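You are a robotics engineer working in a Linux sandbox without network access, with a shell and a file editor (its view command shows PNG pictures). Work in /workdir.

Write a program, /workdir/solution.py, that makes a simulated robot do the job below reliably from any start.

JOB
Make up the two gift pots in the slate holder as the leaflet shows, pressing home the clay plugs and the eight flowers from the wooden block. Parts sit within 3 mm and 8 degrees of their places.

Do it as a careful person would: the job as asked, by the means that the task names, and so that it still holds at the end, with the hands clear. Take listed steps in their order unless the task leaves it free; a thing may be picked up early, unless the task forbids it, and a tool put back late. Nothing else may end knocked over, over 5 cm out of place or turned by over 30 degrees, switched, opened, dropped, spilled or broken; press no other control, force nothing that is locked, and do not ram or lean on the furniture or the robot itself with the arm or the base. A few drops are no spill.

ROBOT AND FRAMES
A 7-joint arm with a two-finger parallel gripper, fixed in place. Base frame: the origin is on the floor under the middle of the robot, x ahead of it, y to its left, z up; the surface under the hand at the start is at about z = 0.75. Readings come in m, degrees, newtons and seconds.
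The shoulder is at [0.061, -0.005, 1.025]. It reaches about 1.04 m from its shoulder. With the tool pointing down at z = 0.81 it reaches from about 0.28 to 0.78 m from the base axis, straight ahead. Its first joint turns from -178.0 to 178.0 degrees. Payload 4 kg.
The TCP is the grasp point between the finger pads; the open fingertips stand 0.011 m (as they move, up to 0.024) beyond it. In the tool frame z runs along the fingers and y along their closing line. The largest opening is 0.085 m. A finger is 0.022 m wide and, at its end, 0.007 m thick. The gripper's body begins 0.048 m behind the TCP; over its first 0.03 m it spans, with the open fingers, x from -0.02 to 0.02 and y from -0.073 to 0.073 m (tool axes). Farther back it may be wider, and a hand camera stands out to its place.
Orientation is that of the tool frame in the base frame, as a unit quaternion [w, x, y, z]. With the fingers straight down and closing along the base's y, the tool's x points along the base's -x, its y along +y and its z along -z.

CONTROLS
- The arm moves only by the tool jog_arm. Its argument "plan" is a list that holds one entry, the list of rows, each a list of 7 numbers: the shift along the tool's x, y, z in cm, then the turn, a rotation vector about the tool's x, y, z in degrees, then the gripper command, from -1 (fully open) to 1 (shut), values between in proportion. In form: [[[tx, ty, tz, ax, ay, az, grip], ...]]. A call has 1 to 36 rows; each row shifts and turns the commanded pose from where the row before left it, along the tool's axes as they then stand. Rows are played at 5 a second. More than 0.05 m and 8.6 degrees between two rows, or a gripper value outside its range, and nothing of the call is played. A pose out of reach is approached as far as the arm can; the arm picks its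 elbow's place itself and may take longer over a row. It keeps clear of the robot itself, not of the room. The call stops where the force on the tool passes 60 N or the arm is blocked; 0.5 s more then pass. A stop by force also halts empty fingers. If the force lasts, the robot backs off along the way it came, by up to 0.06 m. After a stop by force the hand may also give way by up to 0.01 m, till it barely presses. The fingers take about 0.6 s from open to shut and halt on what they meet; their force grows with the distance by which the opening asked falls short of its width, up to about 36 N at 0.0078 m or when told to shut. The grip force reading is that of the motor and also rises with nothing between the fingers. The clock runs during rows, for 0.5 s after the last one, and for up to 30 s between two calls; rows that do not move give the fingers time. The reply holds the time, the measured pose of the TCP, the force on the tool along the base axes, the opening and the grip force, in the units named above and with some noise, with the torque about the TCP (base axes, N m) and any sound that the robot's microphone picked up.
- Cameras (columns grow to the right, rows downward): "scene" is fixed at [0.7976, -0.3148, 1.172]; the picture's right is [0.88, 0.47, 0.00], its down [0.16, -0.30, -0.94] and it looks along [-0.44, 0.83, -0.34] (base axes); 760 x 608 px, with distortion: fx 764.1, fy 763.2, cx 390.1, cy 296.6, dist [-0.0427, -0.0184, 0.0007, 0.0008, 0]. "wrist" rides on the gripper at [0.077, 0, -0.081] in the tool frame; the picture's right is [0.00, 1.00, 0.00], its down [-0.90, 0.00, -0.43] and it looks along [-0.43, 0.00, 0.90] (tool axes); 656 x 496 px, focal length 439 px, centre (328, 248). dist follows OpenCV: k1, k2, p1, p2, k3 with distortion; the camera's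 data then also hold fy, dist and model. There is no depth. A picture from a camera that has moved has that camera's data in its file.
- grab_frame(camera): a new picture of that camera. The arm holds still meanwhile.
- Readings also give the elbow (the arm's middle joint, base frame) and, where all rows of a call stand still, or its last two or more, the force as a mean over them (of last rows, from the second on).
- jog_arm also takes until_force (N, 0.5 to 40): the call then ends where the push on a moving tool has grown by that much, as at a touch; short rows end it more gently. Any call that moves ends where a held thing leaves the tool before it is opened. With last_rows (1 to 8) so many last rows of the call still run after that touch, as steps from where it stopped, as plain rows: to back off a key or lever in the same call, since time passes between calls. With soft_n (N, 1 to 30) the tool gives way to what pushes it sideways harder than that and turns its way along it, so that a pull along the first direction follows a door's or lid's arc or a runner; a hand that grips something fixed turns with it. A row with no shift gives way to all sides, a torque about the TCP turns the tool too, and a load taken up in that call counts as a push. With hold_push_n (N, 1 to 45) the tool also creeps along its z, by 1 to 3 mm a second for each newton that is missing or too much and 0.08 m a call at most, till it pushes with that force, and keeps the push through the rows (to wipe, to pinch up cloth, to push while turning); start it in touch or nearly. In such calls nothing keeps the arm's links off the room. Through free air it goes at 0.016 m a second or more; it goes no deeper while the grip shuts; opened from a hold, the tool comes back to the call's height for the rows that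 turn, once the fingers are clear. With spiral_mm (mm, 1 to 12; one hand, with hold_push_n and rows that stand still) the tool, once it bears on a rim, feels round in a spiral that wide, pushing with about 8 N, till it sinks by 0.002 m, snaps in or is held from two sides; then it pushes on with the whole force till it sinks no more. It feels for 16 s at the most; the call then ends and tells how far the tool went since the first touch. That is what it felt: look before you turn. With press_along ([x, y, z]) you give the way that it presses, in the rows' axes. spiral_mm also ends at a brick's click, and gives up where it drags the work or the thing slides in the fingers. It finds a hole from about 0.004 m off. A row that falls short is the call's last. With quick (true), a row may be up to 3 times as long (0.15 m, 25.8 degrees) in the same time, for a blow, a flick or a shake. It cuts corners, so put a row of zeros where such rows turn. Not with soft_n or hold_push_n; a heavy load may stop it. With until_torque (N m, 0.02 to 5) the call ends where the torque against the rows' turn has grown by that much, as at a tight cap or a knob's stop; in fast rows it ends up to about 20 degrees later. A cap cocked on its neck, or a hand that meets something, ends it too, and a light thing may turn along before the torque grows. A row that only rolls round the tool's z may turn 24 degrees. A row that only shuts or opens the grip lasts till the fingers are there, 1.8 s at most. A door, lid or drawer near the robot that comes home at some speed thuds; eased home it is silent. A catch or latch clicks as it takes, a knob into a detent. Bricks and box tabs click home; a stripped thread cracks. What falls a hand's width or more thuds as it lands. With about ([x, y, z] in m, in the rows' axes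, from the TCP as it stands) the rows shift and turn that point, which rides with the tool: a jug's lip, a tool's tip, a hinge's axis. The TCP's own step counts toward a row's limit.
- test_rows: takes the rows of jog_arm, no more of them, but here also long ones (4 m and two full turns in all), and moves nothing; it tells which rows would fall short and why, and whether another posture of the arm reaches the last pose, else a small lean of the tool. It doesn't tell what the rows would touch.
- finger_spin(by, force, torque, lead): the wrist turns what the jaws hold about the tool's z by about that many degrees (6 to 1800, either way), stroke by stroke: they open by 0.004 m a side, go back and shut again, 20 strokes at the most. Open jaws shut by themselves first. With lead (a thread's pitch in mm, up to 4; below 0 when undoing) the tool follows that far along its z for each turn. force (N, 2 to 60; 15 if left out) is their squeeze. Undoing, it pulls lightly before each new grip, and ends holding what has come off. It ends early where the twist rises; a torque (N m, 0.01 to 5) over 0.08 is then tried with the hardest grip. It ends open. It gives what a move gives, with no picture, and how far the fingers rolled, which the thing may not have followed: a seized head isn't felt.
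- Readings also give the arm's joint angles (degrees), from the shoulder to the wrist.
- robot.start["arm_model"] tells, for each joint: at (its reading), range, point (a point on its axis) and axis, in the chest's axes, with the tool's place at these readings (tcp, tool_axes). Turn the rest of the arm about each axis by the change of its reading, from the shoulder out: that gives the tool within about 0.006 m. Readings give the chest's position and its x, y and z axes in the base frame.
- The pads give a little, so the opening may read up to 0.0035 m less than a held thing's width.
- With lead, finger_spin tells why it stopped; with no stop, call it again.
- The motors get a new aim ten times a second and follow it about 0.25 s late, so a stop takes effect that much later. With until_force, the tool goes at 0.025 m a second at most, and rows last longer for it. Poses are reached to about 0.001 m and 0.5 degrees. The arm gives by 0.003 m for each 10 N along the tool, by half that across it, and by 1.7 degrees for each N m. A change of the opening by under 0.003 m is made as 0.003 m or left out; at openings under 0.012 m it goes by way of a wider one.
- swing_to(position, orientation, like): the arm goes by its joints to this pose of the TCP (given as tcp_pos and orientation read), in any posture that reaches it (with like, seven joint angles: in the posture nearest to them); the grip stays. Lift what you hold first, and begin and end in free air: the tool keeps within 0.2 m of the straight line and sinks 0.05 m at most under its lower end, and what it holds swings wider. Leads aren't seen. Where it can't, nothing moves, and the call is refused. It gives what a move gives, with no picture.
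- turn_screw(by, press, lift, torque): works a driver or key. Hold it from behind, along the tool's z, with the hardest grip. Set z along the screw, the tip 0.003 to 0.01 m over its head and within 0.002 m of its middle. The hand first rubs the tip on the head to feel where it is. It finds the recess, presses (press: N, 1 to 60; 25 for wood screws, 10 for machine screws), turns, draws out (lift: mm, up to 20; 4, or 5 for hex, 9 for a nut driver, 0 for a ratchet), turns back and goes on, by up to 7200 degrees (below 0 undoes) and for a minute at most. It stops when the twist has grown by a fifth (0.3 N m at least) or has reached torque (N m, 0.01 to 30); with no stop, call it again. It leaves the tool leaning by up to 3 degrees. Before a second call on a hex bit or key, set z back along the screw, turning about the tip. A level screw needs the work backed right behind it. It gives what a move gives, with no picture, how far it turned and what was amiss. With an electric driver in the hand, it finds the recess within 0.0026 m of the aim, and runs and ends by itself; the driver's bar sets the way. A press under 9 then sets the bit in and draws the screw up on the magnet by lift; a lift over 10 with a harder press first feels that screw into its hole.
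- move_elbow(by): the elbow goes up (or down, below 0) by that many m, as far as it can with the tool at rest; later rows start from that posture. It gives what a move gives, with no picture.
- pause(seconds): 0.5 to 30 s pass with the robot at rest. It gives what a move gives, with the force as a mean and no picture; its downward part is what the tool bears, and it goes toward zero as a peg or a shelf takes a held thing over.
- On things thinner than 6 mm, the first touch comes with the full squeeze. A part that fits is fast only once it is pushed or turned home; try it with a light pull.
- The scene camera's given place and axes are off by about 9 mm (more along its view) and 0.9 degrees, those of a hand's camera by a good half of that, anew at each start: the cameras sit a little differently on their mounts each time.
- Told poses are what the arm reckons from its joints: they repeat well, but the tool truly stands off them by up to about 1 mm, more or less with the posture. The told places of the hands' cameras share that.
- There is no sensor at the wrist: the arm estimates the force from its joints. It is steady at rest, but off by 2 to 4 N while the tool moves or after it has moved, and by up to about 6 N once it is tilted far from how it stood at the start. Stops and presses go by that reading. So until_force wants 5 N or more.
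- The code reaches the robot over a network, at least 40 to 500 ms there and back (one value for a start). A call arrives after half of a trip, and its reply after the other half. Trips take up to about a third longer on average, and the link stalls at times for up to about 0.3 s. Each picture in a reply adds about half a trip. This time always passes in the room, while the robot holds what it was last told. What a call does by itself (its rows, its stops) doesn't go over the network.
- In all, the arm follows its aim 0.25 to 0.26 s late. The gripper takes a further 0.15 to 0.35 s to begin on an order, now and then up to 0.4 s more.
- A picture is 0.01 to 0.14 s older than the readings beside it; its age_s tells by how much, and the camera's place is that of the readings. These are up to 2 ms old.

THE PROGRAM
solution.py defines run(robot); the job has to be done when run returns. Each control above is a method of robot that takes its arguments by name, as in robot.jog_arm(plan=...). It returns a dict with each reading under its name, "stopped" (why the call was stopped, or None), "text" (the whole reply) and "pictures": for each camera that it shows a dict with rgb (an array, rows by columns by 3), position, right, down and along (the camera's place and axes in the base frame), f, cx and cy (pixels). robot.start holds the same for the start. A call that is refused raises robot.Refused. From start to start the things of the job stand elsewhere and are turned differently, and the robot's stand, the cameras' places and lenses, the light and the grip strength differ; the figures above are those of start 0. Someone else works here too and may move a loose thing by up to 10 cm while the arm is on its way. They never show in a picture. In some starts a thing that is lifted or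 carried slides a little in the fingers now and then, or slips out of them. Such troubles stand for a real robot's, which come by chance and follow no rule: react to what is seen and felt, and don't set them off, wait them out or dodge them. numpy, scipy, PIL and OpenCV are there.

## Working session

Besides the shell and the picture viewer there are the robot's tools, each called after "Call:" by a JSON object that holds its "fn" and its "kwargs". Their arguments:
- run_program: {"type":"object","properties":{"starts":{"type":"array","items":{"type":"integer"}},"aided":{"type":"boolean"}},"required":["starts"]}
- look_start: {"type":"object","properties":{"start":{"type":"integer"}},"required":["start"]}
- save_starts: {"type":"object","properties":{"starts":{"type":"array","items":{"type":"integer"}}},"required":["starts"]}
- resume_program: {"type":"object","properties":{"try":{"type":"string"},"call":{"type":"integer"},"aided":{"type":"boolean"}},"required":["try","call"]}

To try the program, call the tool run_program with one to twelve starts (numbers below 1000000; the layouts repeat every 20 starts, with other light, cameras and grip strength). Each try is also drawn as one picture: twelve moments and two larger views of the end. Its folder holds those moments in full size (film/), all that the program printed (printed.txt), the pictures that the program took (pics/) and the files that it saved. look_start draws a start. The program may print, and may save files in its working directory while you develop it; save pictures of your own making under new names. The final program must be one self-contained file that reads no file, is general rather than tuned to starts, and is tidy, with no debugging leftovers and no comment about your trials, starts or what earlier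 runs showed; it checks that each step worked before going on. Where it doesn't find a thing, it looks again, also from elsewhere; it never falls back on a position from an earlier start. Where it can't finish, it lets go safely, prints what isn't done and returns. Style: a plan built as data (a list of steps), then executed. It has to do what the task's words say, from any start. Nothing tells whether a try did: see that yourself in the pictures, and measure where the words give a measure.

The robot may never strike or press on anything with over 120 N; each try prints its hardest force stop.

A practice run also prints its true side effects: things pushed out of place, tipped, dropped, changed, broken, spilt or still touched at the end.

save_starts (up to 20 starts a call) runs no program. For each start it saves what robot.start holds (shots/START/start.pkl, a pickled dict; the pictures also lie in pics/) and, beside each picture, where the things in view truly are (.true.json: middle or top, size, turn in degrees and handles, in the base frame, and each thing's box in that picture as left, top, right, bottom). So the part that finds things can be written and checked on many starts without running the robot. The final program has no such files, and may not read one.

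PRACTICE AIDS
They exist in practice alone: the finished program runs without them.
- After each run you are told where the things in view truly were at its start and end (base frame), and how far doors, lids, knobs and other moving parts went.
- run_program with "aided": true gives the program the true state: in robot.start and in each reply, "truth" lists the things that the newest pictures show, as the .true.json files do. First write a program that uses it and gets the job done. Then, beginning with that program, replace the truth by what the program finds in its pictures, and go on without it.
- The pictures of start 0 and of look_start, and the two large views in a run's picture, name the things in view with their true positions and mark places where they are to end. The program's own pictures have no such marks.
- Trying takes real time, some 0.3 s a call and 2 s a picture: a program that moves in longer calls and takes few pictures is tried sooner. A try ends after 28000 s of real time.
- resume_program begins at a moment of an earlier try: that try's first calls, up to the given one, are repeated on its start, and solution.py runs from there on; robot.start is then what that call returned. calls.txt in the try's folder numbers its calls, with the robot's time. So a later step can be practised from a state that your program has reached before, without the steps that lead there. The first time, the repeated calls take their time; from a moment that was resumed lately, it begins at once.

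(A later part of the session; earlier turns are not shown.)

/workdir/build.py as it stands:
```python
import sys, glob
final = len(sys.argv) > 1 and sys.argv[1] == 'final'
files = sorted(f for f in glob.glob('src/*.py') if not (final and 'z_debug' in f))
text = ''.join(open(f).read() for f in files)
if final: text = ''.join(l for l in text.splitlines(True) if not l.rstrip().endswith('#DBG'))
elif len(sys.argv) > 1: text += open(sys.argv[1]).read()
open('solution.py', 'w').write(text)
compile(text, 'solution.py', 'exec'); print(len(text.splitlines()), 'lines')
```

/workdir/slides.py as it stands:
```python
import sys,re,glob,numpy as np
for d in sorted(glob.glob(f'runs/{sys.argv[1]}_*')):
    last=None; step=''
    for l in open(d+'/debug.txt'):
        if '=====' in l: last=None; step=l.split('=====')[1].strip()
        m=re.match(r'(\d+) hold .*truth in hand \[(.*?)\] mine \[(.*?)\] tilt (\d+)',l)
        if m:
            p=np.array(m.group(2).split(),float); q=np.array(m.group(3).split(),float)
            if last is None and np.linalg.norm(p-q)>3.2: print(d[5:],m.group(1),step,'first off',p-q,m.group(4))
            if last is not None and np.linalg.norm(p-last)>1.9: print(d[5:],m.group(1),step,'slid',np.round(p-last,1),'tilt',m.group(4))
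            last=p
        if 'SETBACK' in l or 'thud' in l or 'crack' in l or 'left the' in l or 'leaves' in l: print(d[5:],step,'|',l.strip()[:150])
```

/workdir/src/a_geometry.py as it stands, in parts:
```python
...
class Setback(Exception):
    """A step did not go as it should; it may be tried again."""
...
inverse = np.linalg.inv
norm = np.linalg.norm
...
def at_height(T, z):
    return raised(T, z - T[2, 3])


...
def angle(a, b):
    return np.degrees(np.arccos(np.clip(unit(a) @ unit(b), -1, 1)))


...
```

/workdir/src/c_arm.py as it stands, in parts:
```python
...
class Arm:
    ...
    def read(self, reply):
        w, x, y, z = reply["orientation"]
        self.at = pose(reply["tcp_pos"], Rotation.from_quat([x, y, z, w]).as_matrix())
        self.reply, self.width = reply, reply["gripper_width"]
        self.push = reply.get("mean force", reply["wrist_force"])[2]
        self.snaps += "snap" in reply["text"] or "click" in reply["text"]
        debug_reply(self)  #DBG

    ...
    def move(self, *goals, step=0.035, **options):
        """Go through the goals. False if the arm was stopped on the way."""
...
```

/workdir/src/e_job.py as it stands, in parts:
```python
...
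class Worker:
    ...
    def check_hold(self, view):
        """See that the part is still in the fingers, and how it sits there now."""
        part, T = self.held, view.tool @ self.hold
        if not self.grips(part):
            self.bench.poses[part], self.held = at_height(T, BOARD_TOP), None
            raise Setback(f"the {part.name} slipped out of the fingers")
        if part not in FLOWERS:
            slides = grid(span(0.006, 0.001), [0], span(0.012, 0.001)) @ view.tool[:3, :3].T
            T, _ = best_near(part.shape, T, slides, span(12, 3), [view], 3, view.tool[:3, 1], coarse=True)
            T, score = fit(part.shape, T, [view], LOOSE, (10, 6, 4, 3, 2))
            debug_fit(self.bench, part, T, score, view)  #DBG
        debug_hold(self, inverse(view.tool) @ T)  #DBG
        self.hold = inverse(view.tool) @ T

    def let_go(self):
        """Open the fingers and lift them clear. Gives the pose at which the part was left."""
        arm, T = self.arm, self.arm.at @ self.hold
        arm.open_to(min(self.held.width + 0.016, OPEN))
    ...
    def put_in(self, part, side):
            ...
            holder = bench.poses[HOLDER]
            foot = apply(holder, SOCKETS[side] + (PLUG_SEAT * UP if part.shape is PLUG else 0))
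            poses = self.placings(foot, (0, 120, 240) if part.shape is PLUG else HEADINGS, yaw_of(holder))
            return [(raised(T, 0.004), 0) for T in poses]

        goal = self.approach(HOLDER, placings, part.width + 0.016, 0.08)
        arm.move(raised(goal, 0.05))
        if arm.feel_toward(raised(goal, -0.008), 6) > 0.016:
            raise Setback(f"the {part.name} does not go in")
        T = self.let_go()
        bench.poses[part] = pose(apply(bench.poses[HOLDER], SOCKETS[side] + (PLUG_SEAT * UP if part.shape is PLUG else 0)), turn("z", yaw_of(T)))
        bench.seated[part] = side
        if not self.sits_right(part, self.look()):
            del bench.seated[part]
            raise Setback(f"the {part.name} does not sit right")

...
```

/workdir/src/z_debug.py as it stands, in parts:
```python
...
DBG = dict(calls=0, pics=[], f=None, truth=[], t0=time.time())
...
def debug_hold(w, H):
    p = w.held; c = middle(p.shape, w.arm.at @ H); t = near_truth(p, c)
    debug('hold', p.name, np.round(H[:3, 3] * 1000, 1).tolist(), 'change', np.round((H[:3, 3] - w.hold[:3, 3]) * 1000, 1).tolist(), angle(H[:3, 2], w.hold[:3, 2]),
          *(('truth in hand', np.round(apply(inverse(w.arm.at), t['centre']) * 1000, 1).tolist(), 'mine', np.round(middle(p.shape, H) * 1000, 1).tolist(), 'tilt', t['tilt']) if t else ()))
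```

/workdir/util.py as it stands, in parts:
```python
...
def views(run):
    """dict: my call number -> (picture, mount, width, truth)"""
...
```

Call:
{"fn": "run_program", "kwargs": {"starts": [67], "aided": true}}

```text
start 67: the program ran to its end; ended at 507 s after 300 calls; force stops 0; side effects: none; picture: runs/018_start67/film.png
truly, at the start (base frame, m): slate pot holder middle [0.573, 0.009, 0.774], turned -109.0 degrees; white gift pot middle [0.385, 0.079, 0.786], turned -131.0 degrees; blue gift pot middle [0.304, 0.219, 0.786], turned 112.0 degrees; green clay plug middle [0.345, 0.329, 0.788], turned -60.0 degrees; wired bunny tail middle [0.39, -0.231, 0.801], turned -90.0 degrees; wired bunny tail middle [0.44, -0.291, 0.801], turned -90.0 degrees; wired bunny tail middle [0.49, -0.231, 0.801], turned -90.0 degrees; wired cotton boll middle [0.539, -0.29, 0.815], turned -90.0 degrees; brown clay plug middle [0.563, 0.285, 0.788], turned 45.0 degrees; wired statice sprig middle [0.39, -0.291, 0.798], turned -90.0 degrees; wired statice sprig middle [0.44, -0.231, 0.798], turned -90.0 degrees; wired statice sprig middle [0.49, -0.29, 0.798], turned -90.0 degrees; wired straw flower middle [0.539, -0.23, 0.814], turned -90.0 degrees; grey project board middle [0.465, -0.01, 0.754], turned -90.0 degrees; gift pot pair leaflet middle [0.765, -0.05, 0.883], turned -90.0 degrees
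truly, at the end (base frame, m): slate pot holder middle [0.573, 0.009, 0.774], turned -109.0 degrees; white gift pot middle [0.591, 0.058, 0.796], turned -134.0 degrees; blue gift pot middle [0.558, -0.042, 0.796], turned 64.0 degrees; green clay plug middle [0.591, 0.058, 0.802], turned -107.0 degrees; wired bunny tail middle [0.602, 0.068, 0.854], turned -2.0 degrees; wired bunny tail middle [0.595, 0.043, 0.854], turned -142.0 degrees; wired bunny tail middle [0.577, 0.062, 0.854], turned -80.0 degrees; wired cotton boll middle [0.591, 0.058, 0.869], turned -82.0 degrees; brown clay plug middle [0.558, -0.042, 0.802], turned 11.0 degrees; wired statice sprig middle [0.544, -0.037, 0.851], turned 4.0 degrees; wired statice sprig middle [0.569, -0.032, 0.851], turned -3.0 degrees; wired statice sprig middle [0.561, -0.057, 0.851], turned -169.0 degrees; wired straw flower middle [0.558, -0.042, 0.868], turned -64.0 degrees; grey project board middle [0.465, -0.01, 0.754], turned -90.0 degrees; gift pot pair leaflet middle [0.765, -0.05, 0.883], turned -90.0 degrees; flower block middle [0.465, -0.26, 0.771], turned -90.0 degrees
Both gift pots are made up.
```

```bash
cd /workdir; cat runs/018_start67/printed.txt | head -5; python3 final_check.py 018 | cut -c1-400; cat > end_check.py <<'EOF'
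import sys,glob,pickle,numpy as np
def load(d):
    L=[]
    with open(d+'/views.pkl','rb') as f:
        while True:
            try: L.append(pickle.load(f))
            except EOFError: break
    return L
def judge(tr):
    H=[t for t in tr if t['name'].startswith('slate')]
    if not H: return 'no holder'
    H=H[0]; a=np.radians(H['yaw']); R=np.array([[np.cos(a),np.sin(a),0],[-np.sin(a),np.cos(a),0],[0,0,1]])
    outer=[15*np.array([np.cos(b),np.sin(b)]) for b in np.radians([-90,30,150])]
    want={'white':[(-52,0,796)],'blue':[(52,0,796)],'green':[(-52,0,802)],'brown':[(52,0,802)],
      'wired bunny':[(-52+x,y,854) for x,y in outer],'wired statice':[(52+x,y,851) for x,y in outer],'wired cotton':[(-52,0,869)],'wired straw':[(52,0,868)]}
    out=[]
    for k,ps in want.items():
        got=[(R@(np.subtract(t['centre'],[*H['centre'][:2],0])*1000),t) for t in tr if t['name'].startswith(k)]
        for p in ps:
            if not got: out.append(k+' unseen'); continue
            q,t=min(got,key=lambda g:np.linalg.norm(g[0]-p)); e=q-p
            s='%s %.1f'%(k.split()[-1][:3],np.hypot(*e[:2]))
            if abs(e[2])>0.5: s+=' Z%+.0f'%e[2]
            if t.get('tilt',0)>0: s+=' T%d'%t['tilt']
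            if k in('green','brown'): s+=' %+d°'%((t['yaw']-H['yaw']+60)%120-60)
            out.append(s)
    return ' | '.join(out)
if __name__=='__main__':
  for d in sorted(sum([glob.glob(f'runs/{a}_*') for a in sys.argv[1:]],[])):
    print(d[5:],judge(load(d)[-1][3]))
EOF
python3 end_check.py 011 017 018; python3 slides.py 018
```

```text
Both gift pots are made up.
runs/018_start67
   white 26:0.8,1.4 69:-0.2,1.1 120:0.8,1.4 146:-0.2,1.1
   blue 40:1.4,1.5 195:1.1,2.4
   green 54:0.8,1.4,2 69:-0.2,1.1,2 120:0.8,1.4,3 146:-0.2,1.1,2
   brown 83:1.4,1.5,0 195:1.1,2.4,0
011_start60 whi 0.8 | blu 0.6 | gre 0.8 -1° | bro 174.3 Z-14 +21° | bun 203.0 Z-53 T1 | bun 209.7 Z-53 T1 | bun 227.8 Z-53 T1 | sta 175.6 Z-53 T1 | sta 197.3 Z-53 T1 | sta 199.7 Z-53 T1 | cot 272.6 Z-54 T1 | str 135.4 Z-54 T1
011_start61 whi 2.2 | blu 1.3 | gre 2.2 -1° | bro 1.3 +2° | bun 2.3 | bun 2.3 | bun 2.8 | sta 1.3 | sta 1.9 | sta 2.2 | cot 2.2 | str 1.3
011_start62 whi 1.8 | blu 1.5 | gre 1.8 -2° | bro 1.5 +1° | bun 1.5 | bun 1.0 | bun 1.9 | sta 1.4 | sta 1.9 | sta 1.3 | cot 347.9 Z-54 T3 | str 187.1 Z-54 T1
011_start63 whi 1.2 | blu 1.7 | gre 1.2 +1° | bro 1.7 -4° | bun 1.9 | bun 0.7 | bun 1.6 | sta 2.1 | sta 2.7 | sta 1.8 | cot 1.2 | str 1.7
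011_start64 whi 1.6 | blu 1.6 | gre 1.6 +3° | bro 1.6 -1° | bun 0.2 | bun 1.5 | bun 2.3 | sta 2.4 | sta 1.2 | sta 1.3 | cot 1.6 | str 1.6
011_start65 whi 0.6 | blu 1.7 | gre 0.6 -1° | bro 1.7 +1° | bun 0.6 | bun 0.3 | bun 0.7 | sta 0.8 | sta 1.4 | sta 1.6 | cot 0.6 | str 1.7
017_start66 whi 2.8 | blu 1.3 | gre 2.8 +1° | bro 1.3 -2° | bun 2.6 | bun 2.8 | bun 2.1 | sta 1.7 | sta 1.4 | sta 1.6 | cot 2.8 | str 1.3
018_start67 whi 1.1 | blu 2.7 | gre 1.1 +2° | bro 2.7 +0° | bun 1.6 | bun 2.3 | bun 0.7 | sta 2.7 | sta 3.0 | sta 2.3 | cot 1.1 | str 2.7
018_start67 251 cotton boll into the green plug, middle first off [-2.3 -1.2 -1.9] 1
```

```bash
cd /workdir; grep -E "sits|fit (slate|white|blue|green|brown).*err" runs/018_start67/debug.txt | cut -c1-150 | sed -n 8,80p
```

```text
35 fit blue pot [ 0.5566 -0.042   0.879 ] yaw -49.1 tilt 0.4 score 0.744 err [0.6 0 -1] 6.9 0
35 fit slate holder [0.574  0.0083 0.7715] yaw -108.7 tilt 0.1 score 0.854 err [1 -0.7 -2.5] 0.257 0
40 fit blue pot [ 0.5584 -0.0422  0.7948] yaw -48.6 tilt 0.0 score 0.921 err [1.4 -0.2 -1.2] 6.4 0
40 sits blue pot [0.8 1.5 1.4] -59.9
43 fit green plug [0.3462 0.3287 0.7868] yaw 60.2 tilt 0.0 score 0.74 err [1.2 -0.3 -1.2] 0.163 0
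49 fit green plug [0.591  0.0585 0.8839] yaw 10.6 tilt 0.1 score 0.672 err [0 -0.5 -1.1] -0.404 0
49 fit slate holder [0.5742 0.0084 0.7717] yaw -108.7 tilt 0.1 score 0.748 err [1.2 -0.6 -2.3] 0.336 0
54 fit green plug [0.5916 0.057  0.8023] yaw 13.6 tilt 0.0 score 0.891 err [0.6 -0 -1.7] 0.641 0
54 sits green plug [0.4 0.9 1.8] 2.31
57 fit green plug [0.5921 0.0568 0.8029] yaw 13.2 tilt 0.0 score 0.901 err [1.1 -0.2 -1.1] 0.237 0
69 fit green plug [0.5922 0.0574 0.802 ] yaw 12.6 tilt 0.0 score 0.903 err [1.2 -0.6 0] -0.362 0
69 sits green plug [-0.2  1.4  1.5] 1.3
72 fit brown plug [0.5638 0.2845 0.7861] yaw 44.7 tilt 0.0 score 0.801 err [0.8 -0.5 -1.9] -0.336 0
78 fit brown plug [ 0.5567 -0.042   0.8835] yaw 11.6 tilt 0.5 score 0.593 err [0.7 0 -1.5] 0.604 0
78 fit slate holder [0.5743 0.0087 0.7717] yaw -108.7 tilt 0.1 score 0.792 err [1.3 -0.3 -2.3] 0.299 0
83 fit brown plug [ 0.5586 -0.0426  0.8037] yaw 11.5 tilt 0.0 score 0.867 err [1.6 -0.6 -0.3] 0.525 0
83 sits brown plug [1.7 1.6 3.2] 0.226
86 fit brown plug [ 0.5588 -0.0425  0.8039] yaw 11.4 tilt 0.0 score 0.881 err [1.8 -0.5 -0.1] 0.427 0
96 fit brown plug [ 0.5587 -0.0422  0.8023] yaw 11.0 tilt 0.0 score 0.899 err [1.7 -0.2 0.3] -0.0275 0
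96 sits brown plug [1.3 1.6 1.8] -0.326
109 fit green plug [0.5919 0.0566 0.8023] yaw 12.3 tilt 0.0 score 0.948 err [0.9 -1.4 0.3] -0.74 0
111 fit green plug [0.5919 0.057  0.802 ] yaw 12.1 tilt 0.0 score 0.947 err [0.9 -1 0] -0.852 0
133 fit green plug [0.5924 0.0568 0.8026] yaw 13.7 tilt 0.0 score 0.946 err [1.4 -0.2 0.6] -0.326 0
135 fit green plug [0.5923 0.0571 0.8023] yaw 14.0 tilt 0.0 score 0.929 err [1.3 0.1 0.3] -0.0492 0
159 fit green plug [0.5923 0.0577 0.8024] yaw 13.7 tilt 0.0 score 0.921 err [1.3 -0.3 0.4] 0.652 0
161 fit green plug [0.5922 0.0576 0.802 ] yaw 12.8 tilt 0.0 score 0.92 err [1.2 -0.4 -0] -0.238 0
184 fit brown plug [ 0.5585 -0.0429  0.8023] yaw 11.4 tilt 0.0 score 0.937 err [1.5 -0.9 0.3] 0.363 0
186 fit brown plug [ 0.5585 -0.0425  0.8021] yaw 11.7 tilt 0.0 score 0.931 err [1.5 -0.5 0.1] 0.717 0
208 fit brown plug [ 0.5591 -0.0424  0.8026] yaw 12.2 tilt 0.0 score 0.939 err [1.1 -0.4 0.6] 1.2 0
210 fit brown plug [ 0.5587 -0.0423  0.8021] yaw 11.2 tilt 0.0 score 0.924 err [0.7 -0.3 0.1] 0.199 0
233 fit brown plug [ 0.5589 -0.0417  0.8026] yaw 11.6 tilt 0.0 score 0.915 err [0.9 0.3 0.6] 0.576 0
235 fit brown plug [ 0.5586 -0.042   0.8024] yaw 11.7 tilt 0.0 score 0.921 err [0.6 0 0.4] 0.665 0
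257 fit green plug [0.5932 0.0572 0.8024] yaw 12.2 tilt 0.0 score 0.949 err [2.2 -0.8 0.4] -0.757 0
259 fit green plug [0.5927 0.0569 0.8026] yaw 13.7 tilt 0.0 score 0.946 err [1.7 -1.1 0.6] 0.678 0
282 fit brown plug [ 0.5596 -0.0423  0.8028] yaw 11.2 tilt 0.0 score 0.917 err [1.6 -0.3 0.8] 0.179 0
284 fit brown plug [ 0.5595 -0.0423  0.8027] yaw 11.7 tilt 0.0 score 0.936 err [1.5 -0.3 0.7] 0.749 0
```

```bash
cd /workdir; sed -n '/===== white pot/,/===== press the green/p' runs/018_start67/debug.txt | grep -v direct | cut -c1-150
```

```text
12 ===== white pot into the left socket
13   jog 40 [ 324.7   65.7 1049.1] F [0.4 0.3 0.1] w 85.1 g 0 J3 7.2 J7 29.5
13 choose [0.3874 0.0786 0.8089] roll 1.5 lean 0.000115 gap 0.0555
14   jog 43 [387.4  79.6 878.7] F [-1.6 -0.8 1.5] w 85.1 g 0.1 J3 -0.9 J7 0.9
15 fit white pot [0.386  0.0787 0.7849] yaw 0.0 tilt 0.0 score 0.936 err [1 -0.3 -1.1] 11 0
16   jog 45 [386.1  78.5 860.4] F [-0.5 1.2 1.1] w 85.1 g 0 J3 -1.1 J7 1.9
17   jog 48 [386.1  78.5 809.6] F [0 0.3 0.5] w 85.1 g 0.1 J3 -0.5 J7 0.9
18   jog 51 [386.   78.6 809.9] F [0 0.4 0.6] w 63.4 g 28.2 J3 -0.5 J7 0.8
19   jog 52 [386.1  78.9 829.8] F [0.8 -0.4 -0.1] w 63.4 g 27.7 J3 -0.6 J7 0.9
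19 choose [0.5926 0.0578 0.8225] roll 4.87 lean 0.0155 gap 0.0221
20   jog 56 [592.6  58.  902.9] F [-0.8 0.5 0.5] w 63.4 g 28.4 J3 1.2 J7 5.9
21 fit white pot [0.5924 0.058  0.8783] yaw -3.5 tilt 0.5 score 0.661 err [0.4 -0 -0.7] 11.5 0
21 hold white pot [-1.2 -0.2 51.3] change [-1.2 -0.2 -0.5] 0.175 truth in hand [-0.7 -0.1 23.9] mine [-1.2 -0.1 24.5] tilt 0
21 fit slate holder [0.5739 0.0086 0.7722] yaw -108.7 tilt 0.0 score 0.908 err [0.9 -0.4 -1.8] 0.32 0
22   jog 58 [591.4  58.  872.7] F [-1.3 0.5 -1.2] w 63.4 g 28 J3 1.4 J7 5.2
23   jog 61 [592.   57.5 819.8] F [0.1 -0.1 0.2] w 63.4 g 28.4 J3 1.1 J7 5.8 stopped in row 15: the force on the tool changed by as much as was ask
24   jog 63 [592.   57.5 819.8] F [0.5 0.1 -0.3] w 79.2 g 0 J3 1.1 J7 5.8
25   jog 65 [591.9  57.6 889.5] F [-0.3 -0.5 -0.5] w 79.2 g 0 J3 1.1 J7 5.7
26 fit white pot [0.5918 0.0569 0.7949] yaw -3.4 tilt 0.0 score 0.954 err [0.8 -0.1 -1.1] 10.6 0
26 sits white pot [0.5 1.4 0.8] -14.7
26 ===== blue pot into the right socket
27   jog 67 [591.8  57.6 889.6] F [-0.3 -0.5 -0.4] w 85.1 g 0 J3 1.1 J7 5.7
27 choose [0.3064 0.2189 0.8099] roll 3.38 lean 0.000115 gap 0.0565
28   jog 71 [307.3 219.5 880.3] F [0.7 1.4 0] w 85.1 g 0 J3 -12 J7 -2.8
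29 fit blue pot [0.3049 0.2186 0.7848] yaw -0.0 tilt 0.0 score 0.901 err [0.9 -0.4 -1.2] 8 0
30   jog 72 [304.6 218.6 860. ] F [0.7 0.8 0.5] w 85.1 g 0 J3 -11.5 J7 -3.9
31   jog 76 [305.1 219.1 810.8] F [0.8 0.2 2.2] w 85.1 g 0 J3 -9.7 J7 -5.7
32   jog 78 [305.1 219.1 811. ] F [-0.1 0.4 1.6] w 62.7 g 28.5 J3 -9.8 J7 -5.4
33   jog 80 [304.8 219.1 830.6] F [-0.9 1.6 0.1] w 62.7 g 29.1 J3 -10.9 J7 -4.4
33 choose [ 0.5578 -0.0407  0.8242] roll 1.53 lean 0.401 gap 0.0183
34   jog 84 [556.8 -41.5 905.1] F [-0.3 0 -0.4] w 62.7 g 28.9 J3 5.4 J7 4.2
35 fit blue pot [ 0.5566 -0.042   0.879 ] yaw -49.1 tilt 0.4 score 0.744 err [0.6 0 -1] 6.9 0
35 hold blue pot [-1.4 0.1 52.6] change [-0.5 -0.1 -0.4] 0.184 truth in hand [-1 0.5 25.1] mine [-1.3 0 25.8] tilt 0
35 fit slate holder [0.574  0.0083 0.7715] yaw -108.7 tilt 0.1 score 0.854 err [1 -0.7 -2.5] 0.257 0
36   jog 86 [558.5 -40.5 872.8] F [-2.2 0.9 0] w 62.7 g 28.8 J3 4.8 J7 5.2
37   jog 90 [558.6 -42.  821.2] F [-1 -1.2 2.9] w 62.7 g 29.1 J3 4.6 J7 5.3 stopped in row 15: the force on the tool changed by as much as was ask
38   jog 92 [558.6 -42.  821.2] F [-0.5 -1 2.3] w 78.9 g 0 J3 4.6 J7 5.3
39   jog 93 [558.5 -42.6 891. ] F [-0.5 -1 -0.2] w 78.9 g 0.1 J3 5 J7 4.8
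40 fit blue pot [ 0.5584 -0.0422  0.7948] yaw -48.6 tilt 0.0 score 0.921 err [1.4 -0.2 -1.2] 6.4 0
40 sits blue pot [0.8 1.5 1.4] -59.9
40 ===== green plug into the white pot
41   jog 95 [558.4 -42.6 890.7] F [-0.5 -0.9 -0.2] w 70.9 g 0.1 J3 5 J7 4.8
41 choose [0.348  0.3293 0.8253] roll -3.83 lean 0.000115 gap 0.0669
42   jog 100 [349.2 330.  897.3] F [-0.2 -0.4 -0.2] w 70.9 g 0 J3 -11.7 J7 -9.8
43 fit green plug [0.3462 0.3287 0.7868] yaw 60.2 tilt 0.0 score 0.74 err [1.2 -0.3 -1.2] 0.163 0
44   jog 102 [346.4 328.7 874.2] F [0.3 0.8 -1.2] w 70.9 g 0 J3 -11.3 J7 -10.8
45   jog 105 [346.5 328.9 824.8] F [0.5 -1.4 0.6] w 70.9 g 0.1 J3 -10.1 J7 -12.1
46   jog 108 [346.4 329.  825.1] F [0.6 -1.4 0.6] w 48.8 g 27.7 J3 -10.2 J7 -12.1
47   jog 109 [346.7 328.7 845.3] F [-1.1 0 -0.7] w 48.8 g 27.6 J3 -10.7 J7 -11.5
47 choose [0.591  0.0575 0.8427] roll -10.2 lean 0.152 gap 0.00361
48   jog 113 [591.6  58.5 922.4] F [0.7 -0.5 0.1] w 48.8 g 27.9 J3 3.8 J7 -8.1
49 fit green plug [0.591  0.0585 0.8839] yaw 10.6 tilt 0.1 score 0.672 err [0 -0.5 -1.1] -0.404 0
49 hold green plug [-2.2 0.1 66.8] change [-1.7 0.1 0.1] 0.318 truth in hand [-0.8 -0.4 37.4] mine [-1.9 0 38.5] tilt 0
49 fit slate holder [0.5742 0.0084 0.7717] yaw -108.7 tilt 0.1 score 0.748 err [1.2 -0.6 -2.3] 0.336 0
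50   jog 115 [592.2  57.6 892.7] F [0.4 0.2 0.7] w 48.8 g 28.1 J3 3.5 J7 -7.4
51   jog 119 [592.6  57.2 844.2] F [-1.4 0.6 1.2] w 48.8 g 28.3 J3 3.2 J7 -6.8 stopped in row 15: the force on the tool changed by as much as was ask
52   jog 121 [592.7  57.1 844.2] F [-0.9 0.7 0.6] w 64.7 g 0.1 J3 3.2 J7 -6.8
53   jog 122 [592.7  57.6 914.1] F [0.7 1 -2] w 64.7 g 0 J3 3.4 J7 -7.1
54 fit green plug [0.5916 0.057  0.8023] yaw 13.6 tilt 0.0 score 0.891 err [0.6 -0 -1.7] 0.641 0
54 sits green plug [0.4 0.9 1.8] 2.31
54 ===== press the green plug home
```

```bash
cd /workdir; grep -h "hold \(white\|blue\|green\|brown\)" runs/011_*/debug.txt runs/017*/debug.txt | sed 's/.*hold //; s/\[[^]]*\] change/change/' | cut -c1-130
```

```text
white pot change [-1.1 -1 2.6] 2.6 truth in hand [-15.8 0.6 14.1] mine [-17.8 -0.1 16.4] tilt 0
white pot change [0 -0 -0.1] 0.354 truth in hand [0.7 0.3 25.2] mine [-0.2 -0.1 26] tilt 0
blue pot change [0 -0.2 0.1] 0.466 truth in hand [-0.3 0.5 24.7] mine [-0.6 -0.1 25.4] tilt 0
blue pot change [0.2 0.1 -0.1] 0.211 truth in hand [-0.6 -0.1 24.7] mine [-0.5 -0.1 25.3] tilt 25
blue pot change [-0.1 -0 0.2] 0.0247 truth in hand [0.1 0.5 25.2] mine [-0.6 -0.1 25.6] tilt 25
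blue pot change [-0.2 -0 -0.2] 0.246 truth in hand [0.5 -0.2 25.1] mine [-0.7 -0.1 25.4] tilt 25
blue pot change [0.3 -0 -0.2] 0.104 truth in hand [-0.2 -0.3 25.2] mine [-0.4 -0.1 25.1] tilt 0
green plug change [-0.1 0.2 -0.2] 0.3 truth in hand [0.7 -0.2 38.6] mine [-0 -0 38.9] tilt 0
brown plug change [-1.9 0.2 -1.4] 4.14 truth in hand [-7.3 0.5 36.6] mine [-7.9 -0 35.5] tilt 0
brown plug change [2 -0.3 1.8] 4.04 truth in hand [-6.7 0.2 36.2] mine [-7.7 -0.1 36.5] tilt 5
brown plug change [-0.4 0.1 -0.2] 0.502 truth in hand [-7.3 0.4 36.7] mine [-7.9 -0.1 36.4] tilt 0
brown plug change [0.5 -0.1 0.2] 0.527 truth in hand [-7.6 -0.7 36.4] mine [-7.7 -0.2 36.5] tilt 5
brown plug change [0.1 0.2 -0.2] 0.221 truth in hand [-6.7 -0.3 37.5] mine [-7.6 -0 36.4] tilt 0
brown plug change [-0.5 -0.2 0.2] 0.385 truth in hand [-7.2 0.1 36.2] mine [-8 -0.1 36.6] tilt 5
brown plug change [-0.2 0.2 -0] 0.251 truth in hand [-7.1 0.1 36.4] mine [-8.1 -0.1 36.6] tilt 1
brown plug change [0.3 -0.2 0] 0.317 truth in hand [-6.9 -0.3 35.8] mine [-7.9 -0.1 36.6] tilt 5
brown plug change [-0.1 0 -0.1] 0.197 truth in hand [-7.1 0.1 35.7] mine [-8 -0.1 36.5] tilt 0
brown plug change [0.5 -0.1 0.1] 0.584 truth in hand [-6.6 -0.3 36.3] mine [-7.7 -0.1 36.5] tilt 5
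brown plug change [-0.4 0.2 -0.2] 0.488 truth in hand [-7.7 -0.1 35.8] mine [-7.8 -0 36.4] tilt 0
brown plug change [-0.1 -0.2 0.1] 0.192 truth in hand [-7.2 -0.3 36.1] mine [-7.9 -0.2 36.6] tilt 5
brown plug change [-0.5 0.2 -0] 0.427 truth in hand [-6.7 0 36.5] mine [-8.2 -0.1 36.6] tilt 1
brown plug change [0.5 -0.1 0] 0.475 truth in hand [-6.8 -0.4 36.5] mine [-7.9 -0.1 36.6] tilt 5
brown plug change [0.3 0.1 -0.1] 0.262 truth in hand [-6.6 -0 36.2] mine [-7.7 -0.1 36.4] tilt 0
brown plug change [-0.2 -0.1 0.1] 0.226 truth in hand [-7.5 0 36.3] mine [-7.8 -0.1 36.5] tilt 5
brown plug change [-0.3 0.1 -0] 0.317 truth in hand [-7.2 0.2 36.1] mine [-8 -0.1 36.6] tilt 0
brown plug change [0.6 -0.2 0.1] 0.57 truth in hand [-7 -0.1 36.9] mine [-7.7 -0.1 36.5] tilt 5
brown plug change [0 0.1 -0.1] 0.15 truth in hand [-7.7 0.1 36] mine [-7.7 -0.1 36.4] tilt 0
brown plug change [-0.1 -0.1 0.1] 0.0931 truth in hand [-6.9 -0.3 36.1] mine [-7.8 -0.1 36.6] tilt 5
brown plug change [-0.5 0.2 -0.2] 0.596 truth in hand [-7.3 -0.3 36.5] mine [-8 -0 36.5] tilt 0
brown plug change [0.7 -0.2 0.2] 0.716 truth in hand [-6.8 0.1 35.9] mine [-7.7 -0.1 36.5] tilt 5
brown plug change [-0.9 0.1 -0.1] 0.837 truth in hand [-7 -0.1 36.9] mine [-8.2 -0.1 36.6] tilt 0
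brown plug change [0.8 -0.1 0] 0.747 truth in hand [-6.7 0.2 36.2] mine [-7.7 -0.1 36.5] tilt 5
brown plug change [-0.2 0.1 -0] 0.282 truth in hand [-7 -0.3 36.9] mine [-7.8 -0.1 36.5] tilt 1
white pot change [-1.8 -1.8 2.7] 3.47 truth in hand [-18.1 -0.6 14] mine [-20.1 -0.5 16.5] tilt 1
white pot change [-1.5 0.2 -0.1] 0.406 truth in hand [-0.9 0 23.9] mine [-1.4 0.2 24.8] tilt 1
blue pot change [-0.7 -0.1 -0.1] 0.478 truth in hand [-4.8 0.3 23.9] mine [-5.3 -0.2 24.2] tilt 0
green plug change [-1.1 -0.1 0.1] 0.207 truth in hand [-0.8 0.4 36.5] mine [-1.3 -0 37.6] tilt 0
brown plug change [-1 -0.3 0.1] 0.635 truth in hand [-0.7 0.2 38] mine [-1.5 -0.2 38.8] tilt 0
white pot change [-0.1 -0.2 -0.3] 0.509 truth in hand [-0.4 -0 26] mine [-0.6 0 26.3] tilt 0
blue pot change [0.5 -0.1 -0.1] 0.556 truth in hand [-0.5 -1 23.9] mine [-0.5 -0.1 25.3] tilt 0
green plug change [-1 -0.3 0] 0.269 truth in hand [0.6 -0.4 37.6] mine [0.3 -0.2 38.2] tilt 0
brown plug change [-0.5 -0.2 -0.2] 0.345 truth in hand [-1.2 -0.8 36.2] mine [-1.4 -0.1 37.8] tilt 0
white pot change [0.5 -0.3 -2.9] 0.784 truth in hand [-0.5 -0.3 23] mine [0.3 -0.1 22] tilt 0
blue pot change [-0.3 -0.1 0.3] 0.238 truth in hand [-3.4 -0.1 23.2] mine [-4.4 -0.1 24.9] tilt 0
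green plug change [-3.5 0.1 5.2] 0.217 truth in hand [-13.6 0.8 41] mine [-13.4 -0 41.9] tilt 2
brown plug change [-1.1 -0.2 -0.4] 0.599 truth in hand [-0.4 0.4 36.1] mine [-0.9 -0.2 37.6] tilt 0
white pot change [-0.2 -0.1 -0.1] 0.259 truth in hand [0.4 0.1 24.1] mine [0 -0.1 24.8] tilt 0
blue pot change [-0.3 -0.1 -0.3] 0.439 truth in hand [-0.7 -0.3 24.9] mine [-1.2 -0.1 25.8] tilt 0
green plug change [-0.8 -0.1 -0.3] 0.523 truth in hand [-0.3 -0.6 39.3] mine [-0.8 0 39.2] tilt 0
brown plug change [-0.3 0.3 -0.2] 0.631 truth in hand [-0.6 0.2 36.4] mine [-0.8 0.3 37.2] tilt 1
white pot change [-1.6 -0.8 5.5] 5.17 truth in hand [-18.4 0.7 12.7] mine [-20.2 -0.5 16.6] tilt 0
white pot change [0.1 -0.1 -0.5] 0.119 truth in hand [0.8 0.3 24.3] mine [-0 0.1 25] tilt 0
blue pot change [0.1 -0.1 -0.6] 0.0563 truth in hand [0.3 -0 24.3] mine [-0.1 -0.2 25.4] tilt 0
green plug change [-0.1 0.3 -0.6] 0.39 truth in hand [0.4 0.3 37.5] mine [-0.7 0.1 37.5] tilt 1
brown plug change [-0.8 -0.2 -0.2] 0.284 truth in hand [-16.7 1 16] mine [-16.7 -0 17.5] tilt 1
brown plug change [-2.2 0 0.7] 0.216 truth in hand [-1 0.2 37.4] mine [-2.4 -0.1 38.2] tilt 0
white pot change [-0.3 -0.1 -0.5] 0.0811 truth in hand [-0.8 0.1 24.8] mine [-0.3 -0.2 25.3] tilt 0
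blue pot change [0.2 0.1 -3.3] 1.13 truth in hand [-6 0.3 24.8] mine [-4.6 -0.1 22.3] tilt 0
green plug change [-0.7 -0.3 0.2] 0.224 truth in hand [-0.2 1.4 37.9] mine [-0.2 -0.1 38.9] tilt 0
brown plug change [-1.1 -0.3 2.7] 0.245 truth in hand [-1.1 0.4 40.8] mine [-1.3 -0.1 41.3] tilt 1
```

```bash
cd /workdir; python3 - <<'EOF'
p='src/e_job.py'; s=open(p).read()
s=s.replace('''        debug_hold(self, inverse(view.tool) @ T)  #DBG
        self.hold = inverse(view.tool) @ T

    def let_go''','''        debug_hold(self, inverse(view.tool) @ T)  #DBG
        seen = inverse(view.tool) @ T
        if norm(seen[:3, 3] - self.hold[:3, 3]) > 0.0025 or angle(seen[:3, 2], self.hold[:3, 2]) > 2:
            self.hold = seen

    def let_go''')
s=s.replace('''            raise Setback(f"the {part.name} does not go in")
        T = self.let_go()
''','''            raise Setback(f"the {part.name} does not go in")
        arm.move(at_height(goal, arm.at[2, 3]))
        T = self.let_go()
''')
open(p,'w').write(s)
EOF
python3 build.py
```

```text
1244 lines
```

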